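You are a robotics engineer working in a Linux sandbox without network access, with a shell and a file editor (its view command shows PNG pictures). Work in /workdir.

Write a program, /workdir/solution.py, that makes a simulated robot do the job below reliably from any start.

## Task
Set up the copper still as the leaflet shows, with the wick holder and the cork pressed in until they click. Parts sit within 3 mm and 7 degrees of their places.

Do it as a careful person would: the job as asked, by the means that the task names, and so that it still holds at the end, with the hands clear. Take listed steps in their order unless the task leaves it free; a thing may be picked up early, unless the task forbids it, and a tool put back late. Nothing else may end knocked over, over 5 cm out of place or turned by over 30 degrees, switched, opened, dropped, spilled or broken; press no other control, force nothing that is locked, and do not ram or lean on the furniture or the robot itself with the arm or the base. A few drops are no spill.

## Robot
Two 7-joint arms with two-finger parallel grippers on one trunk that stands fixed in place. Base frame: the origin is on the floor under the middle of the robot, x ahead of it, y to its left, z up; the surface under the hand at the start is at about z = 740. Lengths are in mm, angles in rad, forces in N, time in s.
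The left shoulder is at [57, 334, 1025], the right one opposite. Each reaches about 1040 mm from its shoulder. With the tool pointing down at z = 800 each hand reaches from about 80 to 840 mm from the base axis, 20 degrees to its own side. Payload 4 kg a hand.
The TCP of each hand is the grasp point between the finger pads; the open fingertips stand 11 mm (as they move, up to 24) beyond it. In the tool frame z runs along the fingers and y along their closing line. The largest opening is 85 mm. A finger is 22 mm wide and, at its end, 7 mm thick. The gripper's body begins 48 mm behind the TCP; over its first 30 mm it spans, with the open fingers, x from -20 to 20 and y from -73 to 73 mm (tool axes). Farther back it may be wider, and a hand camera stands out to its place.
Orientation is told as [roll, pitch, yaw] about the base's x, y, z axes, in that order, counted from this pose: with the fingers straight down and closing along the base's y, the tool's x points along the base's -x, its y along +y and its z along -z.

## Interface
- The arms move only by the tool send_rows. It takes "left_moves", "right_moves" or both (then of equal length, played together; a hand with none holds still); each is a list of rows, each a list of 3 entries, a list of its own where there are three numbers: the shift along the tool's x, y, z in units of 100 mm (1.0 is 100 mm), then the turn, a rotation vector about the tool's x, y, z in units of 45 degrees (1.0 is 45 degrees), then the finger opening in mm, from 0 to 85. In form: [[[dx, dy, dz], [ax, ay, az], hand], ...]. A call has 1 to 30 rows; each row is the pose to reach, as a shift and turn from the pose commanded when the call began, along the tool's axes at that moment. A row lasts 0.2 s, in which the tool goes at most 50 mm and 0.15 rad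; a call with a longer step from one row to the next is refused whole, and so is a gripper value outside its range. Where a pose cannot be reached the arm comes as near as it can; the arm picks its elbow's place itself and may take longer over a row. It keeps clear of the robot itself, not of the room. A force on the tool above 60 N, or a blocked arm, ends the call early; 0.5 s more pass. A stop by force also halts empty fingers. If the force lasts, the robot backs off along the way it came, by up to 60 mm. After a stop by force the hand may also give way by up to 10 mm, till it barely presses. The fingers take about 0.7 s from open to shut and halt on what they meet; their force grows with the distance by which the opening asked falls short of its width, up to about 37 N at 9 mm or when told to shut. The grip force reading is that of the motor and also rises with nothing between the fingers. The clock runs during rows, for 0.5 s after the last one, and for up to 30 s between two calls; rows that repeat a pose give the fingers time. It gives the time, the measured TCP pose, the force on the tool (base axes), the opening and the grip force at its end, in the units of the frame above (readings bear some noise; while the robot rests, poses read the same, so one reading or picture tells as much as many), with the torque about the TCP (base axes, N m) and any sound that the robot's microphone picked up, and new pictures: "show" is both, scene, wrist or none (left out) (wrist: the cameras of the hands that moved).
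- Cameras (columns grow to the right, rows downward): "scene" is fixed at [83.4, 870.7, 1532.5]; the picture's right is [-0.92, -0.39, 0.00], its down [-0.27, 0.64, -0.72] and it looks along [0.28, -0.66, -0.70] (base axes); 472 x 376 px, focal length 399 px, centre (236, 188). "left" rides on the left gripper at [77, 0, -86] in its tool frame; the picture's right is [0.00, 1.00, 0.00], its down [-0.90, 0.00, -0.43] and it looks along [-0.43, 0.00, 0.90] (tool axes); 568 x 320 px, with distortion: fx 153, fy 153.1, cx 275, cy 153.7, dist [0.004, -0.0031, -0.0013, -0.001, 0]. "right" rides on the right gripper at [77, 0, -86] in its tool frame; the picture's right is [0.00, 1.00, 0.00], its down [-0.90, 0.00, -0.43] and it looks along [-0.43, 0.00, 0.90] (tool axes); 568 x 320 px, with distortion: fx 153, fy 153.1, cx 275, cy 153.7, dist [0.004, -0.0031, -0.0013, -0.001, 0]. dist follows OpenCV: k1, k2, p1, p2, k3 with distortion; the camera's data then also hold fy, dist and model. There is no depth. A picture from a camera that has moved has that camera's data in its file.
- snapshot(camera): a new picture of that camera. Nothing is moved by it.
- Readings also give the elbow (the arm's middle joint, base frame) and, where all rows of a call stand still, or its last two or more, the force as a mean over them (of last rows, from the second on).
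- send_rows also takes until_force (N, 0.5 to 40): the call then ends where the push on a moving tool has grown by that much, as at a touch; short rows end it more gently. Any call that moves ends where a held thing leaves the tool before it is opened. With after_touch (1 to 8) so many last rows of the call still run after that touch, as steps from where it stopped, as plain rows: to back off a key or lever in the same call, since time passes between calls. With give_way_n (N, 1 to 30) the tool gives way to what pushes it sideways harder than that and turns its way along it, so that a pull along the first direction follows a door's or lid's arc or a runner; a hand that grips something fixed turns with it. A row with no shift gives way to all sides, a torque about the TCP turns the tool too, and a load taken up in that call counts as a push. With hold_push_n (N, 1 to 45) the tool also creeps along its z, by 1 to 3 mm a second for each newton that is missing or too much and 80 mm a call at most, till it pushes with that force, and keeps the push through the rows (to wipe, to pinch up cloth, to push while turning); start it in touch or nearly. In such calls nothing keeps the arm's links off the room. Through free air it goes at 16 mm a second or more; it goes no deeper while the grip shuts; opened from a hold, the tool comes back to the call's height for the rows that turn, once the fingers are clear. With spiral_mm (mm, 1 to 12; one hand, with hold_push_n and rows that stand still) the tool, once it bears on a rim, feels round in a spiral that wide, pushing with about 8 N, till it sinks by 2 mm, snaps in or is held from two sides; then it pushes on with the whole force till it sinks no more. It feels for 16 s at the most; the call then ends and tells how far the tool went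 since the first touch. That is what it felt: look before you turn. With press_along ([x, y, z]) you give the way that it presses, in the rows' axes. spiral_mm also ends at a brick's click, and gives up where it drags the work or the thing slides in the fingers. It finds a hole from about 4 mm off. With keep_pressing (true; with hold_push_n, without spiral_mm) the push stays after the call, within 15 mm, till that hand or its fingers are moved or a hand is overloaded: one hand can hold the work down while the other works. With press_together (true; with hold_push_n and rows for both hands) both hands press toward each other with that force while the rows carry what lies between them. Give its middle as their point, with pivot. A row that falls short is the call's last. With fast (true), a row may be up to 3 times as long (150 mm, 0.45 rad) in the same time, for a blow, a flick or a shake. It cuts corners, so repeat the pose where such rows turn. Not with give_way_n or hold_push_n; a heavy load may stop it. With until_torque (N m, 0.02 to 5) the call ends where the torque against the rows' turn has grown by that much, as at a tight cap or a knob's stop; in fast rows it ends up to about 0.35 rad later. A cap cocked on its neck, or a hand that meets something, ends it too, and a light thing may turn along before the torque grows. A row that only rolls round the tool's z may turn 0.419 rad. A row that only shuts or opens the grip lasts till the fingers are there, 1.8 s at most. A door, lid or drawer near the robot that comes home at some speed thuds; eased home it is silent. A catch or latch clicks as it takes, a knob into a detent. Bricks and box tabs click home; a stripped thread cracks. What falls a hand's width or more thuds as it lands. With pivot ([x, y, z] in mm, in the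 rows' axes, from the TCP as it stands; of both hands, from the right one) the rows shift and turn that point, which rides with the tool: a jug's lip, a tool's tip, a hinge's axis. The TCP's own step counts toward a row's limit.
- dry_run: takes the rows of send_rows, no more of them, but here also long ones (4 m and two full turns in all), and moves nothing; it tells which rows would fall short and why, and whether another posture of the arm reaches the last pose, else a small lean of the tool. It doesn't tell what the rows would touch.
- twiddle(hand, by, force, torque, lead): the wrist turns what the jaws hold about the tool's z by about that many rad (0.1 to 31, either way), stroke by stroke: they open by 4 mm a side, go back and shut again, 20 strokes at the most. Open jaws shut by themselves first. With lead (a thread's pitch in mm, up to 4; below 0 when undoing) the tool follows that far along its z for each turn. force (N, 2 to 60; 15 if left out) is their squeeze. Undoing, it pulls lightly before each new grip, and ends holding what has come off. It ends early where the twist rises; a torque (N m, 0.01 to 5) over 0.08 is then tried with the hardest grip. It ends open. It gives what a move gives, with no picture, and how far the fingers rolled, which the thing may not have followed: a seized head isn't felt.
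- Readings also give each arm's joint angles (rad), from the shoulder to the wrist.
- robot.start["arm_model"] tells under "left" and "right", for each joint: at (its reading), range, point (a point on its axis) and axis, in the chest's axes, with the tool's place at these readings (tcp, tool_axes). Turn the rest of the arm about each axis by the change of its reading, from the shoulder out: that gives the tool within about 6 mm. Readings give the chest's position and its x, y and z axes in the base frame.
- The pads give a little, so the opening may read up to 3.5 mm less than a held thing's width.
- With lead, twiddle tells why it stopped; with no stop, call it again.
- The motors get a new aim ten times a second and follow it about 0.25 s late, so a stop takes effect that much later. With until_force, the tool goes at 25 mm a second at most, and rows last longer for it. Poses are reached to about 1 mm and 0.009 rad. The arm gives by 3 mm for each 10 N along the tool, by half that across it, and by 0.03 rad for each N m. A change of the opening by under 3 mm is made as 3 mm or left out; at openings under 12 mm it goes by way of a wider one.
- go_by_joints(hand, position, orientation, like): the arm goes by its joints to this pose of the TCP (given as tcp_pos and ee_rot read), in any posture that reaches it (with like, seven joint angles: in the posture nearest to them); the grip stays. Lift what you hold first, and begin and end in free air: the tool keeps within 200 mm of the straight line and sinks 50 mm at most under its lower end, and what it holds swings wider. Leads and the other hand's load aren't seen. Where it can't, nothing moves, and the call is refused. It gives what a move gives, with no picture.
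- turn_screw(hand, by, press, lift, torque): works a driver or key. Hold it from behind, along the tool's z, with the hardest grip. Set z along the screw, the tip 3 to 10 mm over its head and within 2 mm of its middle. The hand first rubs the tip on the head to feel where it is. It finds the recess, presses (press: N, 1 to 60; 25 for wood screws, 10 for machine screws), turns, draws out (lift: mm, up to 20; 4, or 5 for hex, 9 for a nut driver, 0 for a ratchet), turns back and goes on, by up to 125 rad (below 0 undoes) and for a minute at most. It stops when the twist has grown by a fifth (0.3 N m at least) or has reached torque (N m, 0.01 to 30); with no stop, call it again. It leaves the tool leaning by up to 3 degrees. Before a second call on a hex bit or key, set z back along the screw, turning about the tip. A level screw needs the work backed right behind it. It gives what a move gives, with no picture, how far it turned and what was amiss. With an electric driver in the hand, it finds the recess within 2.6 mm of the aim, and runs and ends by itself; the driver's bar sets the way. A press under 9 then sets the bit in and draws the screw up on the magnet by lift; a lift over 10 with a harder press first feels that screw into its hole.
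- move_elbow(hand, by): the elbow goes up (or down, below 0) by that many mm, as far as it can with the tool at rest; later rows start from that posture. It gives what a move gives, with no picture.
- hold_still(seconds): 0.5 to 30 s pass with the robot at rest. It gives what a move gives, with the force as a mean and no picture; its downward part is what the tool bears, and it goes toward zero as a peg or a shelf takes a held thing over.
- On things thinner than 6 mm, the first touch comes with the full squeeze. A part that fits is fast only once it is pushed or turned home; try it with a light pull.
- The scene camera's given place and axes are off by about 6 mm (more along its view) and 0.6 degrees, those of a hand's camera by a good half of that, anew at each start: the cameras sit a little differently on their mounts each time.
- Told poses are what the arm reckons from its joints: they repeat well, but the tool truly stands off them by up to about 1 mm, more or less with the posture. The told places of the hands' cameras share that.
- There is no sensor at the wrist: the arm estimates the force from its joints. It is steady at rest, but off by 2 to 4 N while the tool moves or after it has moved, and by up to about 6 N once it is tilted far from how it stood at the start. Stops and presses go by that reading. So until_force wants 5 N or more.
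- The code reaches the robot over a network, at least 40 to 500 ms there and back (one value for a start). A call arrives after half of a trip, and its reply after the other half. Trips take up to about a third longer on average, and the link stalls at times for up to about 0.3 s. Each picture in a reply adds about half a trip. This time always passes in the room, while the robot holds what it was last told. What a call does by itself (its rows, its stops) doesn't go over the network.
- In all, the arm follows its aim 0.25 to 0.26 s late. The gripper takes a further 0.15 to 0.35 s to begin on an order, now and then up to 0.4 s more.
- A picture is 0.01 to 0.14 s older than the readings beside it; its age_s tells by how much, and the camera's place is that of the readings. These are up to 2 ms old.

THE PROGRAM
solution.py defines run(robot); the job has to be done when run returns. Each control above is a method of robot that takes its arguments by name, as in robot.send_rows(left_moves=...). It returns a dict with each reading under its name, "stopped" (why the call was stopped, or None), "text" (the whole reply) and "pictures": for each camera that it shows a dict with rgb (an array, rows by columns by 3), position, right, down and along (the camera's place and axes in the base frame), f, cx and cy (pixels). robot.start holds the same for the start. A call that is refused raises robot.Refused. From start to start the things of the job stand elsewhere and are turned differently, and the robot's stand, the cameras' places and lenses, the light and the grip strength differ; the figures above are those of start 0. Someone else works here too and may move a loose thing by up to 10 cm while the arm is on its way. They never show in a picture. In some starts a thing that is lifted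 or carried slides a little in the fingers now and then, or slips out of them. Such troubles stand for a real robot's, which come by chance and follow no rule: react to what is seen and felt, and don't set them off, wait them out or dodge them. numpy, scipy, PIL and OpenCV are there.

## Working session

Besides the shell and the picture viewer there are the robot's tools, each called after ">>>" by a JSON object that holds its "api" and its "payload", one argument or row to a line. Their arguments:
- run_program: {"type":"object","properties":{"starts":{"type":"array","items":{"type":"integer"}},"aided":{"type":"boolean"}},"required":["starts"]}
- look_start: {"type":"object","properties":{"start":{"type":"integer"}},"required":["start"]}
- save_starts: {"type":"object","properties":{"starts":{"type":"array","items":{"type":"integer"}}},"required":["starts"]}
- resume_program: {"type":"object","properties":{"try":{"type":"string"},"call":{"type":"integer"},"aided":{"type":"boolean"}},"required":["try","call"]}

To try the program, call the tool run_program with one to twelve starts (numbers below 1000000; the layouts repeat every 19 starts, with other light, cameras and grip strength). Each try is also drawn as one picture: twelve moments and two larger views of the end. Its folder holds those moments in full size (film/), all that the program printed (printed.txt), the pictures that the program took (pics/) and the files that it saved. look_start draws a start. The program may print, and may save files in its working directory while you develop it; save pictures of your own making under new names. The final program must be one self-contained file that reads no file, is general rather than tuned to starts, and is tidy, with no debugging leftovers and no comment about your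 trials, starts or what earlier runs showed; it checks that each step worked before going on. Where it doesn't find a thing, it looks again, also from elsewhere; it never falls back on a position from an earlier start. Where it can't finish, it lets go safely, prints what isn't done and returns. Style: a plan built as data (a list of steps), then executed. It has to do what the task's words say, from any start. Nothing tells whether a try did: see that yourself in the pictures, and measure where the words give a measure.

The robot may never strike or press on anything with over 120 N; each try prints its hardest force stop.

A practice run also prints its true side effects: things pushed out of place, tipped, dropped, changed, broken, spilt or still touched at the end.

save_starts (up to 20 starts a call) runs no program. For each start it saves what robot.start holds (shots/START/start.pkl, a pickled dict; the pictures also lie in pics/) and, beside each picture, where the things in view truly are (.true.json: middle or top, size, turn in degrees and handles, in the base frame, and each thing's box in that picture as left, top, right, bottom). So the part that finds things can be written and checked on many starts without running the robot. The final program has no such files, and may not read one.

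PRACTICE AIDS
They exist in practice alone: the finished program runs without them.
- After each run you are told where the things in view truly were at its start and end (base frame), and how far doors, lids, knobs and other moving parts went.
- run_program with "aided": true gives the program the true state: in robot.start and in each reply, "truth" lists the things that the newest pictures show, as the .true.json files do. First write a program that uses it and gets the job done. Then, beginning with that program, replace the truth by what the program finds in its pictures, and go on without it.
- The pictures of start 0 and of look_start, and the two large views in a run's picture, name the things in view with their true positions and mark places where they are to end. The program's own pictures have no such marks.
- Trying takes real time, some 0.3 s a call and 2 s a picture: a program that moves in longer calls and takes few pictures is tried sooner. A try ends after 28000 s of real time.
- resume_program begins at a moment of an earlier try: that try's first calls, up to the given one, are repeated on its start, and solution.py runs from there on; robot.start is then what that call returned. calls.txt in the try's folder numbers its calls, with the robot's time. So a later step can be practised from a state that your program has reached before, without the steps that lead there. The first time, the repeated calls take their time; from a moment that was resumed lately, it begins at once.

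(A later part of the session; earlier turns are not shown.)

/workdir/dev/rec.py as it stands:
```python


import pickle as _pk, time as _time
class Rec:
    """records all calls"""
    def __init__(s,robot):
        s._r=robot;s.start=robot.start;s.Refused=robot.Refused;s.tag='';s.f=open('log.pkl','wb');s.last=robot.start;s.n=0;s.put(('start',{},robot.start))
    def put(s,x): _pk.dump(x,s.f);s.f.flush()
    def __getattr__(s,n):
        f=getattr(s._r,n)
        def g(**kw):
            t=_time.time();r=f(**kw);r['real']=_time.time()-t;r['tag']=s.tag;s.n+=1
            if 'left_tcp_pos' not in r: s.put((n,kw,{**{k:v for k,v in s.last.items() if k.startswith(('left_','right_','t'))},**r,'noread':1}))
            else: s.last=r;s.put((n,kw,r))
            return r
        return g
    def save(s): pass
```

```bash
cd /workdir && ls && wc -l src/*.py && cat mk.sh
```

```text
__pycache__
dev
fake.py
fixL0.pkl
fixR0.pkl
gfit.py
kin.py
lay.py
leaf.py
mk.sh
old
pics
runs
shots
solution.py
src
start0
t1.py
t2.py
t3.py
t4.py
t5.py
t6.py
t7.py
t8.py
tr.py
tri.py
v
vt.py
   73 src/00_head.py
  127 src/10_shape.py
   87 src/20_models.py
   34 src/25_gripper.py
  135 src/30_camera.py
  137 src/40_find.py
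   91 src/50_room.py
  294 src/60_hand.py
   91 src/70_survey.py
 1069 total
#!/bin/bash
cd /workdir; cat src/*.py dev/rec.py "$@" > solution.py; python3 -m py_compile solution.py
```

```bash
cd /workdir && cat src/00_head.py src/10_shape.py src/20_models.py src/25_gripper.py
```

```text
"""Sets up the copper still as its leaflet shows.

Lengths are in mm and angles in rad.  A pose is a 4 x 4 matrix.  The file goes
from shapes, over seeing and moving, to the plan (PLAN) and its execution (run).
"""
import itertools
from dataclasses import dataclass, field, replace

import cv2
import numpy as np
from scipy.optimize import linear_sum_assignment
from scipy.spatial.transform import Rotation

TABLE = 740.0
UP = np.array([0.0, 0.0, 1.0])


# ---------------------------------------------------------------- poses

def unit(v):
    v = np.asarray(v, float)
    return v / np.maximum(np.linalg.norm(v, axis=-1, keepdims=True), 1e-12)


def wrap(angle, period=2 * np.pi):
    return (angle + period / 2) % period - period / 2


def turn(vector):
    return cv2.Rodrigues(np.asarray(vector, float))[0]


def turn_vector(rotation):
    return Rotation.from_matrix(rotation).as_rotvec()


def pose(position=(0, 0, 0), rotation=None, yaw=0.0):
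    result = np.eye(4)
    result[:3, :3] = turn(UP * yaw) if rotation is None else rotation
    result[:3, 3] = position
    return result


def inverse(p):
    return pose(-p[:3, :3].T @ p[:3, 3], p[:3, :3].T)


def carry(p, points):
    return np.asarray(points, float) @ p[:3, :3].T + p[:3, 3]


def shifted(p, by):
    return pose(p[:3, 3] + by, p[:3, :3])


def yaw_of(p):
    return np.arctan2(p[1, 0], p[0, 0])


def tilt_of(p):
    return np.arccos(np.clip(p[2, 2], -1, 1))


def across(axis):
    """Two unit vectors at right angles to the axis and to each other."""
    first = unit(np.cross([0, 1, 0] if abs(axis[1]) < 0.9 else [1, 0, 0], axis))
    return first, np.cross(axis, first)


def tool_axes(yaw, lean=0.0):
    """The tool's axes; with a lean above 0 the fingers point along the yaw."""
    return turn(UP * yaw) @ turn([0, -lean, 0]) @ np.diag([-1.0, 1.0, -1.0])


# ---------------------------------------------------------------- shapes

GREEN, WOOD, COPPER, BRASS, IRON, STEEL, BLUE, PURPLE, HOLE = range(9)


@dataclass
class Lathe:
    """A turned surface: rows (radius, height, material of the face that follows),
    outward along the underside, up the outside and inward over the top."""
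    rows: list
    origin: tuple = (0, 0, 0)
    axis: tuple = (0, 0, 1)
    exact: bool = True      # False: only a stand-in for the true surface, with no edges to fit


@dataclass
class Block:
    low: tuple
    high: tuple
    material: int


def rod(start, end, radius, material):
    along = np.subtract(end, start)
    length = np.linalg.norm(along)
    return Lathe([(radius, 0, material), (radius, length, material)], np.array(start, float), along / length)


class Shape:
    """Turned surfaces and blocks in a frame of their own."""

    def __init__(self, *pieces):
        self.lathes = [p for p in pieces if isinstance(p, Lathe)]
        self.blocks = [p for p in pieces if isinstance(p, Block)]
        faces = []
        for lathe in self.lathes:
            axis = unit(lathe.axis)
            for (r0, z0, material), (r1, z1, _) in zip(lathe.rows, lathe.rows[1:]):
                faces.append([*(lathe.origin + axis * z0), *axis, r0, r1 - r0, (z1 - z0) or 2e-3, material])
        faces = np.array(faces).reshape(-1, 10)
        self.base, self.axis = faces[:, :3], faces[:, 3:6]
        self.radius, self.widening, self.rise = faces[:, 6:9].T
        self.materials = np.r_[faces[:, 9], [b.material for b in self.blocks], -1].astype(int)
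        self.points = self._surface(3.0)
        self.middle = (self.points.min(0) + self.points.max(0)) / 2
        self.reach = np.linalg.norm(self.points - self.middle, axis=1).max()

    def _surface(self, step):
        clouds = []
        for base, axis, r, dr, dz in zip(self.base, self.axis, self.radius, self.widening, self.rise):
            e1, e2 = across(axis)
            for s in np.linspace(0, 1, int(np.hypot(dr, dz) / step) + 2):
                a = np.linspace(0, 2 * np.pi, int(6.3 * (r + s * dr) / step) + 1, endpoint=False)[:, None]
                clouds.append(base + axis * s * dz + (r + s * dr) * (np.cos(a) * e1 + np.sin(a) * e2))
        for block in self.blocks:
            wide = max(step, np.linalg.norm(np.subtract(block.high, block.low)) / 55)
            ticks = [np.linspace(a, b, int((b - a) / wide) + 2) for a, b in zip(block.low, block.high)]
            grid = np.stack(np.meshgrid(*ticks), -1).reshape(-1, 3)
            clouds.append(grid[((grid == block.low) | (grid == block.high)).any(1)])
        cloud = np.vstack(clouds)
        return cloud[np.unique(np.round(cloud / (0.7 * step)), axis=0, return_index=True)[1]]

    def cast(self, eye, rays):
        """Distance and material where each unit ray first meets the shape (inf and -1 for none)."""
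        offset = eye - self.base
        oz, dz = (offset * self.axis).sum(1), rays @ self.axis.T
        slope = self.widening / self.rise
        r0 = self.radius + slope * oz
        a = 1 - dz ** 2 * (1 + slope ** 2)
        b = rays @ offset.T - dz * (oz + slope * r0)
        c = (offset ** 2).sum(1) - oz ** 2 - r0 ** 2
        with np.errstate(all="ignore"):
            root = np.sqrt(b * b - a * c)
            hits = np.full(a.shape, np.inf)
            for t in ((-b - root) / a, (-b + root) / a):
                s = (oz + t * dz) / self.rise
                hits = np.where((s >= 0) & (s <= 1) & (t > 0) & (t < hits), t, hits)
            columns = [hits]
            for block in self.blocks:
                t0, t1 = (block.low - eye) / rays, (block.high - eye) / rays
                enter, leave = np.minimum(t0, t1).max(1), np.maximum(t0, t1).min(1)
                columns.append(np.where((enter <= leave) & (enter > 0), enter, np.inf)[:, None])
        hits = np.hstack(columns)
        distance = hits.min(1)
        return distance, self.materials[np.where(np.isfinite(distance), hits.argmin(1), -1)]

    def outline(self, eye, step):
        """Points on the creases and the contour that show from the eye, and the lines' ways there."""
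        points, ways = [], []

        def line(start, end):
            count = max(1, int(np.linalg.norm(end - start) / step))
            points.append(start + np.outer((np.arange(count) + 0.5) / count, end - start))
            ways.append(np.tile(unit(end - start), (count, 1)))

        for lathe in (lathe for lathe in self.lathes if lathe.exact):
            axis = unit(lathe.axis)
            e1, e2 = across(axis)
            rows = np.array(lathe.rows, float)
            local = np.array([e1, e2, axis]) @ (eye - lathe.origin)
            away, bearing = np.hypot(local[0], local[1]) + 1e-9, np.arctan2(local[1], local[0])
            run = unit(np.diff(rows[:, :2], axis=0))
            limit = run[:, 1] * rows[:-1, 0] + run[:, 0] * (local[2] - rows[:-1, 1])
            for i, (r, z, material) in enumerate(rows):
                if r > 0.5 and 0 < i < len(run):
                    a = np.linspace(0, 2 * np.pi, max(8, int(6.3 * r / step)), endpoint=False)
                    facing = [run[k, 1] * away * np.cos(a - bearing) > limit[k] for k in (i - 1, i)]
                    crease = run[i - 1] @ run[i] < 0.75 or rows[i - 1, 2] != material
                    a = a[(facing[0] | facing[1]) if crease else (facing[0] != facing[1])][:, None]
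                    points.append(lathe.origin + axis * z + r * (np.cos(a) * e1 + np.sin(a) * e2))
                    ways.append(np.cos(a) * e2 - np.sin(a) * e1)
                if i < len(run) and run[i, 1] > 0 and abs(limit[i]) < run[i, 1] * away:
                    for side in (-1, 1):
                        a = bearing + side * np.arccos(limit[i] / (run[i, 1] * away))
                        out = np.cos(a) * e1 + np.sin(a) * e2
                        line(*(lathe.origin + axis * h + out * q for q, h, _ in rows[i:i + 2]))
        for block in self.blocks:
            (x0, y0, _), (x1, y1, top) = block.low, block.high
            corners = np.array([[x0, y0, top], [x1, y0, top], [x1, y1, top], [x0, y1, top]], float)
            for i in range(4):
                line(corners[i - 1], corners[i])
        points, ways = np.vstack(points), np.vstack(ways)
        distance = np.linalg.norm(points - eye, axis=1)
        shows = self.cast(eye, unit(points - eye))[0] > distance - 1.5
        return points[shows], ways[shows]



# ---------------------------------------------------------------- the kit, as measured

def turned(*rows):
    return Shape(Lathe(list(rows)))


def thirds(radius, x=0.0, z=0.0):
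    return [np.array([x + radius * np.cos(a), radius * np.sin(a), z]) for a in np.radians([90, 210, 330])]


def collar(outer, inner, low, high, material, origin=(0, 0, 0), chamfer=0.0):
    bore = [(inner + chamfer, high, material), (inner, high - chamfer, HOLE)] if chamfer else [(inner, high, material)]
    return Lathe([(outer, low, material), (outer, high, material), *bore, (inner, low, HOLE)], origin)


def drilled(x, radius, z):
    return Lathe([(radius + 1, z + 0.1, WOOD), (radius, z + 0.1, HOLE), (0, z + 0.1, HOLE)], (x, 0, 0))


def joined(*placed):
    """One shape out of pairs of a shape and where its origin lies."""
    return Shape(*[replace(lathe, origin=np.add(lathe.origin, at)) for shape, at in placed for lathe in shape.lathes],
                 *[Block(np.add(block.low, at), np.add(block.high, at), block.material)
                   for shape, at in placed for block in shape.blocks])


BOILER_X, COOLER_X = -62.0, 72.0
BOARD = Shape(
    Block((-135, -70, 0), (135, 70, 17.5), WOOD),
    collar(25.7, 23.4, 17.5, 21.5, BRASS, (BOILER_X, 0, 0)),
    collar(20.8, 18.4, 17.5, 21.5, BRASS, (COOLER_X, 0, 0)),
    *[collar(9, 5, 17.5, 32, BRASS, at, 1.5) for at in thirds(52, BOILER_X)],
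    *[collar(8.2, 4.6, 17.5, 26, BRASS, at, 1.5) for at in thirds(38, COOLER_X)])
LEG_RACK = Shape(Block((-66.5, -17, 0), (253.5, 17, 26), WOOD),
                 *[drilled(x, r, 26) for x, r in ((93, 6.6), (140, 6.6), (187, 2.6), (234, 4.8))])
PIPE_RACK = Shape(Block((-89.3, -26, 0), (155, 26, 30.5), WOOD), drilled(127, 4.5, 30.5),
                  Lathe([(10, 30.5, WOOD), (10, 54, WOOD)], (-67, 0, 0), exact=False))
LEAFLET = Shape(Block((0, -210, -120), (302, 210, 0), STEEL))
LEAFLET_FOOT = Shape(Block((0, -210, -1), (110, 210, 0), STEEL))
LEAFLET_REST = pose((0, 0, 10), turn([0, -1.04, 0]))

LAMP = turned((0, 0, BRASS), (22, 0, BRASS), (22, 13, BRASS), (20.5, 16, BRASS), (10.2, 19, BRASS),
              (10.2, 27, BRASS), (7, 27, HOLE), (7, 18, HOLE), (0, 18, HOLE))
FLASK = turned((0, 0, BLUE), (17, 0, BLUE), (17, 32, BLUE), (15, 36, BLUE), (9, 42, BLUE), (9, 50, BLUE),
               (5.4, 50, HOLE), (5.4, 30, HOLE), (0, 30, HOLE))
WICK = turned((0, 0, BRASS), (5.3, 0, BRASS), (5.3, 8, BRASS), (8.7, 8, BRASS), (8.7, 18.3, BRASS),
              (3.6, 18.3, STEEL), (3.6, 24.6, STEEL), (0, 24.6, STEEL))
FUNNEL = turned((0, 0, STEEL), (4, 0, STEEL), (4, 12, STEEL), (17, 24, STEEL), (17, 33, STEEL),
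                (15, 33, STEEL), (15, 26, STEEL), (9, 17, STEEL), (0, 13, STEEL))
LEG = turned((0, 0, IRON), (4.5, 0, IRON), (4.5, 12, IRON), (7.4, 12, IRON), (7.4, 52, IRON), (4.5, 52, IRON),
             (4.5, 62, IRON), (0, 62, IRON))
TRIVET = Shape(collar(44.7, 40, 0, 11.7, IRON), *[collar(9.5, 5.4, 0, 11.7, IRON, at) for at in thirds(52)])
TRIPOD = Shape(
    Lathe([(20.2, 81, IRON), (28.2, 81, IRON), (28.2, 92, IRON), (20.2, 92, IRON), (20.2, 81, IRON)]),
    *[rod(a, b, 3.6, IRON) for foot, knee, hip in zip(thirds(38.3), thirds(38.3, z=18), thirds(27, z=83))
      for a, b in ((foot, knee), (knee, hip))])
BOILER = turned((0, 0, COPPER), (38, 0, COPPER), (38, 7, COPPER), (43.5, 7, COPPER), (46.6, 15, COPPER),
                (48.5, 23, COPPER), (49, 31, COPPER), (45.2, 39, COPPER), (39.3, 46, COPPER), (29, 53, BRASS),
                (29, 69, BRASS), (27, 69, BRASS), (26.8, 55.2, BRASS), (22.9, 55.2, COPPER), (0, 55, COPPER))
CAN = turned((0, 0, COPPER), (20, 0, COPPER), (20, 8, COPPER), (29, 8, COPPER), (29.3, 94, BRASS),
             (26.9, 94, COPPER), (26.9, 10, COPPER), (0, 10, COPPER))
SIEVE = turned((0, 0, STEEL), (25.5, 0, STEEL), (25.5, 2, STEEL), (6, 2, STEEL), (6, 17, STEEL), (0, 17, STEEL))
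COIL = Shape(
    Lathe([(0, 0, BRASS), (3.5, 0, BRASS), (3.5, 22.5, BRASS), (10.5, 22.5, BRASS), (10.5, 25.5, BRASS), (0, 25.5, BRASS)]),
    Lathe([(0, 29, COPPER), (20.5, 32, COPPER), (20.5, 89, COPPER), (8, 92, COPPER)], exact=False),
    Lathe([(8, 92, BRASS), (8, 126, BRASS), (6, 126, HOLE), (6, 116, HOLE), (0, 116, HOLE)]))
COLUMN = turned((19.6, 0, BRASS), (25.5, 0, BRASS), (25.5, 10, BRASS), (29, 10, COPPER), (29, 56, COPPER),
                (27, 56, COPPER), (27, 10, COPPER), (19.6, 10, HOLE), (19.6, 0, HOLE))
LID = turned((9.4, 0, BRASS), (25.5, 0, BRASS), (25.5, 6, BRASS), (29.5, 6, BRASS), (29.5, 8.5, BRASS),
             (13.8, 8.5, BRASS), (13.8, 19.5, BRASS), (9.4, 19.5, HOLE), (9.4, 0, HOLE))
BASKET = turned((0, 0, STEEL), (24, 0, HOLE), (24, 23.3, PURPLE), (6, 23.3, HOLE), (6, 46, STEEL), (0, 46, STEEL))
DOME = turned((0, 0, BRASS), (25.5, 0, BRASS), (25.5, 8, BRASS), (29, 8, COPPER), (33.1, 17, COPPER),
              (35, 24, COPPER), (32.3, 30, COPPER), (28, 36, COPPER), (10.4, 46.9, BRASS), (10.4, 60, BRASS),
              (6.6, 60, HOLE), (6.6, 48, HOLE), (0, 48, HOLE))
PIPE_RUN = [(-58, 0, 43.3), (-7.3, 0, 50.6), (57.5, 0, 45.2), (66.8, 0, 37), (66.8, 0, 13)]
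PIPE = Shape(
    Lathe([(0, 24, BRASS), (5.5, 24, BRASS), (5.5, 34, BRASS), (10.2, 34, BRASS), (10.2, 60.2, BRASS),
           (6.3, 60.2, HOLE), (6.3, 51, HOLE), (0, 51, HOLE)], (-67, 0, 0)),
    *[rod(a, b, 5, COPPER) for a, b in zip(PIPE_RUN, PIPE_RUN[1:])],
    Lathe([(0, 0, COPPER), (5, 0, COPPER), (5, 10.5, COPPER), (8.8, 10.5, COPPER), (8.8, 13, COPPER), (0, 13, COPPER)],
          (66.8, 0, 0)))
CORK = turned((0, 0, WOOD), (5.7, 0, WOOD), (5.7, 8, WOOD), (9.5, 8, WOOD), (9.5, 21.5, WOOD),
              (3.8, 21.5, WOOD), (2.5, 20, HOLE), (0, 20, HOLE))
THERMOMETER = turned((0, 0, STEEL), (2, 0, STEEL), (2, 20, STEEL), (14.6, 20, STEEL), (14.6, 31.7, STEEL),
                     (0, 31.7, STEEL))


# ---------------------------------------------------------------- the gripper

CAMERA_AT = np.array([77.0, 0.0, -86.0])
PAD = 11.0      # half the width of a finger


def fingertip(gap):
    """How far the fingertips stand beyond the TCP at this opening."""
    return np.sqrt(57.15 ** 2 - (gap / 2 - 4.9) ** 2) - 32


def finger_boxes(gap):
    """Boxes (low and high corner, in the tool's frame) round the fingers and their links."""
    g, t = gap / 2, fingertip(gap)
    one = np.array([[(-PAD, g, t - 20), (PAD, g + 7.5, t)],
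                    [(-PAD, g, t - 38), (PAD, g + 13, t - 20)],
                    [(-19.5, g + 1, t - 46), (19.5, g + 24, t - 36)],
                    [(-19.5, max(g - 12, 0), t - 58), (19.5, g + 32, t - 46)],
                    [(-19.5, 0, -95), (19.5, max(g + 32, 62), t - 58)]])
    other = one * [1, -1, 1]
    other[:, :, 1] = other[:, ::-1, 1]
    return np.vstack([one, other])


HAND_BOXES = np.array([[(-38, -43, -150), (38, 43, -64)],       # the gripper's body
                       [(-54, -20, -128), (-38, 20, -78)],      # its plug
                       [(38, -22, -128), (102, 22, -76)],       # its camera
                       [(-46, -48, -190), (90, 48, -140)]])     # the wrist's flange


def corners(boxes):
    return boxes[:, list(itertools.product((0, 1), repeat=3)), [0, 1, 2]]
```

```bash
cd /workdir && cat src/30_camera.py src/40_find.py
```

```text
# ---------------------------------------------------------------- pictures

@dataclass
class Mount:
    """What has to be added to the told place and axes of a hand camera (in its own axes)."""
    fix: np.ndarray = field(default_factory=lambda: np.eye(4))


class Shot:
    """A picture of a hand camera, freed of distortion, with what maps between it and the room."""

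    def __init__(self, picture, tool, gap, mount):
        self.tool, self.mount = tool, mount
        axes = np.array([picture["right"], picture["down"], picture["along"]], float).T
        self.told = pose(picture["position"], Rotation.from_matrix(axes).as_matrix())
        self.lens = np.array([[picture["f"], 0, picture["cx"]],
                              [0, picture.get("fy", picture["f"]), picture["cy"]], [0, 0, 1]], float)
        self.size = picture["rgb"].shape[1::-1]
        maps = cv2.initUndistortRectifyMap(self.lens, np.array(picture.get("dist", np.zeros(5)), float), None,
                                           self.lens, self.size, cv2.CV_32FC2)[0]
        self.rgb = sample(np.ascontiguousarray(picture["rgb"]), maps, cv2.INTER_CUBIC)
        self.blind = ((maps < 2) | (maps > np.subtract(self.size, 3))).any(2)
        self.blind |= self.cover(carry(tool, corners(np.vstack([finger_boxes(gap), HAND_BOXES[:1]]))), 2)

    @property
    def camera(self):
        return self.told @ self.mount.fix

    @property
    def eye(self):
        return self.camera[:3, 3]

    @property
    def matrix(self):
        return self.lens @ inverse(self.camera)[:3]

    def project(self, points):
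        """Pixels of points in the room; points that are not in front land far outside."""
        matrix = self.matrix
        flat = points @ matrix[:, :3].T + matrix[:, 3]
        return flat[..., :2] / np.maximum(flat[..., 2:], 1e-2)

    def rays(self, pixels):
        return unit((pixels @ np.eye(2, 3) + UP) @ (self.camera[:3, :3] @ np.linalg.inv(self.lens)).T)

    def sees(self, pixels):
        u, v = np.moveaxis(np.round(pixels).astype(int), -1, 0)
        inside = (u >= 0) & (u < self.size[0]) & (v >= 0) & (v < self.size[1])
        return inside & ~self.blind[np.where(inside, v, 0), np.where(inside, u, 0)]

    def cover(self, clouds, margin):
        """The pixels that the convex hulls of these clouds of points take up."""
        mask = np.zeros(self.size[::-1], np.uint8)
        for cloud in clouds:
            cloud = cloud[carry(inverse(self.camera), cloud)[:, 2] > 8]
            if len(cloud):
                cv2.fillConvexPoly(mask, cv2.convexHull(np.round(self.project(cloud)).astype(np.int32)), 1)
        return cv2.dilate(mask, np.ones((2 * margin + 1,) * 2, np.uint8)) > 0


def sample(image, pixels, how=cv2.INTER_LINEAR):
    return cv2.remap(image, pixels.astype(np.float32), None, how, borderMode=cv2.BORDER_REPLICATE)


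# ---------------------------------------------------------------- fitting shapes to edges

def edges_near(shot, shape, place, spread, hiders=()):
    """For the shape's outline in one picture: its points in the room, their normals in the picture,
    how far along these the likeliest edge lies (pixels), and how much to trust each."""
    eye = carry(inverse(place), shot.eye)
    step = 2.0 * np.linalg.norm(eye - shape.middle) / shot.lens[0, 0]
    points, ways = shape.outline(eye, max(step, shape.reach / 60))
    points, ways = carry(place, points), ways @ place[:3, :3].T
    keep = shot.sees(shot.project(points)) & (points[:, 2] > TABLE + 0.5)
    for other, other_place in hiders:
        local, eye = carry(inverse(other_place), points), carry(inverse(other_place), shot.eye)
        keep &= other.cast(eye, unit(local - eye))[0] > np.linalg.norm(local - eye, axis=1) - 1.5
    points, ways = points[keep], ways[keep]
    pixels = shot.project(points)
    if not len(points):
        return points, pixels, np.zeros(0), np.zeros(0)
    normals = unit(shot.project(points + 0.1 * ways) - pixels)[:, ::-1] * [1, -1]
    offsets = np.arange(-2.5 * spread - 1, 2.5 * spread + 1.01, 0.25)
    smooth = cv2.GaussianBlur(shot.rgb.astype(np.float32), (0, 0), 0.6)
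    colours = sample(smooth, pixels[:, None] + offsets[:, None] * normals[:, None], cv2.INTER_CUBIC)
    slope = np.linalg.norm(colours[:, 4:] - colours[:, :-4], axis=2)
    before, here, after = slope[:, :-2], slope[:, 1:-1], slope[:, 2:]
    peak = (here >= before) & (here > after)
    found = offsets[3:-3] + 0.125 * (after - before) / np.maximum(2 * here - before - after, 1e-3)
    level = 6 + 0.1 * colours[:, 3:-3].mean(2)
    strength = here ** 2 / (here ** 2 + level ** 2)
    liking = peak * strength * np.exp(-0.5 * (found / spread) ** 2)
    best = np.arange(len(points)), liking.argmax(1)
    return points, normals, np.where(peak[best], found[best], 0), (peak * strength)[best]


def moved(place, motion, centre):
    """The pose after a shift motion[:3] and a turn motion[3:] about the centre."""
    rotation = turn(motion[3:])
    return pose(centre + rotation @ (place[:3, 3] - centre) + motion[:3], rotation @ place[:3, :3])


def pixel_rates(shot, points, normals, centre):
    """How fast each point moves along its normal with the six parts of a motion about the centre."""
    here = shot.project(points)
    rates = np.stack([((shot.project(points + 0.01 * e) - here) * normals).sum(1) * 100 for e in np.eye(3)], 1)
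    return np.hstack([rates, np.cross(points - centre, rates)])


def fit(shape, place, shots, slack, hiders=(), spreads=(3, 2, 1.5, 1, 1), frame=None, mount=None):
    """Moves a shape till its outline lies on the pictures' edges; returns its pose and the share of
    the outline that does.  slack: how far it is likely to be off along and about the axes of the frame
    (the room's if left out).  With a mount, the camera's seat on the hand is corrected as well."""
    axes, centre = (np.eye(3), carry(place, shape.middle)) if frame is None else (frame[:3, :3], frame[:3, 3])
    slack = np.r_[slack, [8, 8, 8, 0.01, 0.01, 0.01] if mount else np.zeros(6)]
    to_room = np.kron(np.eye(2), axes)
    state, support = np.zeros(12), 0.0
    for spread in spreads:
        now = moved(place, to_room @ (state * slack)[:6], centre)
        normal, pull, found, count = np.eye(12), -state, 0.0, 1e-9
        for shot in shots:
            points, normals, misses, trust = edges_near(shot, shape, now, spread, hiders)
            rates = np.hstack([pixel_rates(shot, points, normals, centre) @ to_room,
                               -pixel_rates(shot, points, normals, shot.eye) @ np.kron(np.eye(2), shot.camera[:3, :3])])
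            rates *= slack
            weights = trust ** 2 / (1 + (misses / (0.7 * spread)) ** 2)
            normal, pull = normal + rates.T @ (rates * weights[:, None]), pull + rates.T @ (weights * misses)
            found, count = found + (trust * np.exp(-0.5 * misses ** 2)).sum(), count + len(points)
        change = np.linalg.solve(normal, pull)
        state, support = state + change, found / count
        if mount:
            mount.fix = mount.fix @ pose((change * slack)[6:9], turn((change * slack)[9:]))
    return moved(place, to_room @ (state * slack)[:6], centre), support


# ---------------------------------------------------------------- finding things by their colours

# Per material: mean and spread of brightness, redness and blueness (logarithmic, against the table's green).
TINTS = [(GREEN, (-0.15, 0.00, 0.00), (0.55, 0.06, 0.06)),
         (WOOD, (0.42, 0.54, -0.08), (0.30, 0.06, 0.06)),
         (COPPER, (0.15, 0.93, -0.35), (0.55, 0.15, 0.13)),
         (COPPER, (-0.75, 1.60, -0.25), (0.50, 0.45, 0.25)),
         (BRASS, (0.25, 0.54, -0.65), (0.55, 0.12, 0.28)),
         (IRON, (-0.75, 0.27, 0.18), (0.40, 0.09, 0.08)),
         (STEEL, (0.62, 0.31, 0.19), (0.35, 0.06, 0.06)),
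         (BLUE, (-0.40, -0.06, 1.10), (0.50, 0.16, 0.32)),
         (PURPLE, (0.05, 0.45, 0.73), (0.35, 0.08, 0.17)),
         (HOLE, (-1.50, 0.45, -0.25), (0.45, 0.50, 0.60))]


def materials_in(shot):
    """For each pixel, how much it looks like each material (0 to 255)."""
    logs = np.log(shot.rgb.astype(np.float32) + 6)
    red, green, blue = np.moveaxis(logs, -1, 0)
    table = (green - red > 0.12) & (green - blue > 0.08) & ~shot.blind
    logs -= np.median(logs[table if table.sum() > 200 else ~shot.blind], axis=0)
    tint = logs @ np.array([[1 / 3, 1, 0], [1 / 3, -1, -1], [1 / 3, 0, 1]], np.float32)
    likeness = np.zeros((*green.shape, HOLE + 1), np.float32)
    for material, mean, spread in TINTS:
        away = (tint - np.float32(mean)) / np.float32(spread)
        likeness[..., material] += (1 + np.einsum("ijk,ijk->ij", away, away) / 4) ** -3
    return (255 * likeness / (likeness.sum(2, keepdims=True) + 0.01)).astype(np.uint8)


def top_view(shape, rest):
    """Points on what shows of a resting shape from above and on the table round it,
    with their materials and their shares in the whole."""
    cloud = carry(rest, shape.points)
    low, high = cloud.min(0)[:2], cloud.max(0)[:2]
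    step = max(1.0, (high - low).max() / 150)
    rim = int(np.ceil(max(6.0, shape.reach / 12) / step))
    ticks = [np.arange(a - step * (rim + 1), b + step * (rim + 2), step) for a, b in zip(low, high)]
    grid = np.stack(np.meshgrid(*ticks, [0.0], indexing="ij"), -1).reshape(-1, 3)
    eye = np.array([*(low + high) / 2, 2e4])
    rays = unit(grid - eye)
    distance, material = shape.cast(carry(inverse(rest), eye), rays @ rest[:3, :3])
    solid = (material >= 0).reshape(len(ticks[0]), -1).astype(np.uint8)
    gaps = cv2.distanceTransform(1 - solid, cv2.DIST_L2, 3).ravel()
    grid[material >= 0] = (eye + rays * np.where(material >= 0, distance, 0)[:, None])[material >= 0]
    material[(gaps > rim / 3) & (gaps <= rim)] = GREEN
    chosen, shares = [], []
    for m in np.unique(material[material >= 0]):
        every = np.flatnonzero(material == m)
        some = np.random.default_rng(0).permutation(every)[:90]
        chosen += list(some)
        shares += [(0.35 if m == GREEN else 0.65 * len(every) / solid.sum()) / len(some)] * len(some)
    return grid[chosen], material[chosen], np.array(shares)


class Evidence:
    """Which material the pictures show at each cell of a stretch of the table, level by level.
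    Steep and near views count most; what known things cover in a picture doesn't count."""

    def __init__(self, shots, low, high, cell, height, known=()):
        self.low, self.cell, self.rise = np.array(low, float), cell, 2.4 * cell
        self.counts = np.ceil((np.subtract(high, low)) / cell).astype(int)
        views = []
        for shot in shots:
            pixels = np.stack(np.meshgrid(*map(np.arange, shot.size)), -1)
            weight = np.maximum(-shot.rays(pixels)[..., 2], 0) ** 8 * (300 / (shot.eye[2] - TABLE)) ** 2
            weight[shot.blind | shot.cover(known, 1)] = 0
            views.append((shot, materials_in(shot), weight.astype(np.float32)))
        self.levels = np.stack([self._level(views, TABLE + self.rise * k) for k in range(int(height / self.rise) + 2)])

    def _level(self, views, z):
        total = np.zeros((*self.counts, HOLE + 1), np.float32)
        weights = np.full(self.counts, 1e-4, np.float32)
        for shot, materials, weight in views:
            span = 2.4 * (shot.eye[2] - z) * np.array([[-1], [1]])
            first, last = np.clip((shot.eye[:2] + span - self.low) / self.cell, 0, self.counts).astype(int)
            if (last > first).all():
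                x, y = self.low + first * self.cell
                warp = shot.matrix @ [[0, self.cell, x], [self.cell, 0, y], [0, 0, z], [0, 0, 1]]
                seen, heft = [cv2.warpPerspective(image, warp, tuple(map(int, (last - first)[::-1])),
                                                  flags=cv2.WARP_INVERSE_MAP | cv2.INTER_LINEAR)
                              for image in (materials, weight)]
                window = tuple(map(slice, first, last))
                total[window] += seen * heft[..., None]
                weights[window] += heft
        shares = np.moveaxis(total / weights[..., None], -1, 0) * (100 / 255)
        shares[1:] -= 0.5 * shares[GREEN]
        return shares.astype(np.int8)

    def table(self):
        """The corners of the rectangle round the largest green patch, or None."""
        mask = cv2.morphologyEx((self.levels[0, GREEN] > 50).astype(np.uint8), cv2.MORPH_OPEN, np.ones((3, 3)))
        _, labels, stats, _ = cv2.connectedComponentsWithStats(mask)
        if len(stats) < 2:
            return None
        cells = np.argwhere(labels == 1 + stats[1:, cv2.CC_STAT_AREA].argmax())
        return self.low + self.cell * cv2.boxPoints(cv2.minAreaRect(cells.astype(np.float32)))

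    def inside(self, points):
        """The cells within the convex hull of these points of the room."""
        cells = np.round((points[:, :2] - self.low) / self.cell).astype(np.int32)
        return cv2.fillConvexPoly(np.zeros(self.counts, np.uint8), cv2.convexHull(cells[:, ::-1].copy()), 1) > 0

    def rule_out(self, cells):
        """Nothing more is to be found in these cells."""
        self.levels[:, GREEN, cells] = 70
        self.levels[:, GREEN + 1:, cells] = -50

    def matches(self, shape, rest, period, count):
        """The best few places of a shape that rests so, as (score up to 1, pose).
        period: the turn about the vertical after which it looks the same (0 for any)."""
        points, materials, shares = top_view(shape, rest)
        levels = np.clip(np.round(points[:, 2] / self.rise).astype(int), 0, len(self.levels) - 1)
        main = materials == 1 + np.bincount(materials, shares)[1:HOLE].argmax()
        crowd = [np.sort(np.linalg.norm(points[main] - p, axis=1))[:20].sum() for p in points[main]]
        anchor = np.flatnonzero(main)[np.argmin(crowd)]
        stride = 1 + int(shape.reach / 28 / self.cell)
        seeds = cv2.dilate((self.levels[levels[anchor], materials[anchor]] > 35).astype(np.uint8), np.ones((3, 3)))
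        cells = np.argwhere(seeds[::stride, ::stride]) * stride
        steps = np.array([self.counts[1], 1])
        planes = (levels * (HOLE + 1) + materials) * self.counts.prod()
        turns = max(1, int(period * shape.reach / (1.6 * self.cell * stride)))
        found = []
        for yaw in np.arange(turns) * period / turns:
            offsets = (points - points[anchor]) @ turn(UP * yaw).T
            picks = (cells @ steps)[:, None] + planes + np.round(offsets[:, :2] / self.cell).astype(int) @ steps
            scores = self.levels.take(picks, mode="clip") @ np.float32(shares / 100)
            origins = self.low + cells * self.cell - (turn(UP * yaw) @ points[anchor])[:2]
            found.append(np.c_[scores, origins, np.full(len(cells), yaw)][np.argsort(-scores)[:400]])
        found, best = np.vstack(found), []
        while len(found) and len(best) < count:
            score, x, y, yaw = found[found[:, 0].argmax()]
            best.append((score, pose((x, y, TABLE), yaw=yaw) @ rest))
            found = found[(np.hypot(*(found[:, 1:3] - (x, y)).T) > max(12, shape.reach / 3))
                          | (abs(wrap(found[:, 3] - yaw, period or 1)) > 0.7)]
        return best
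```

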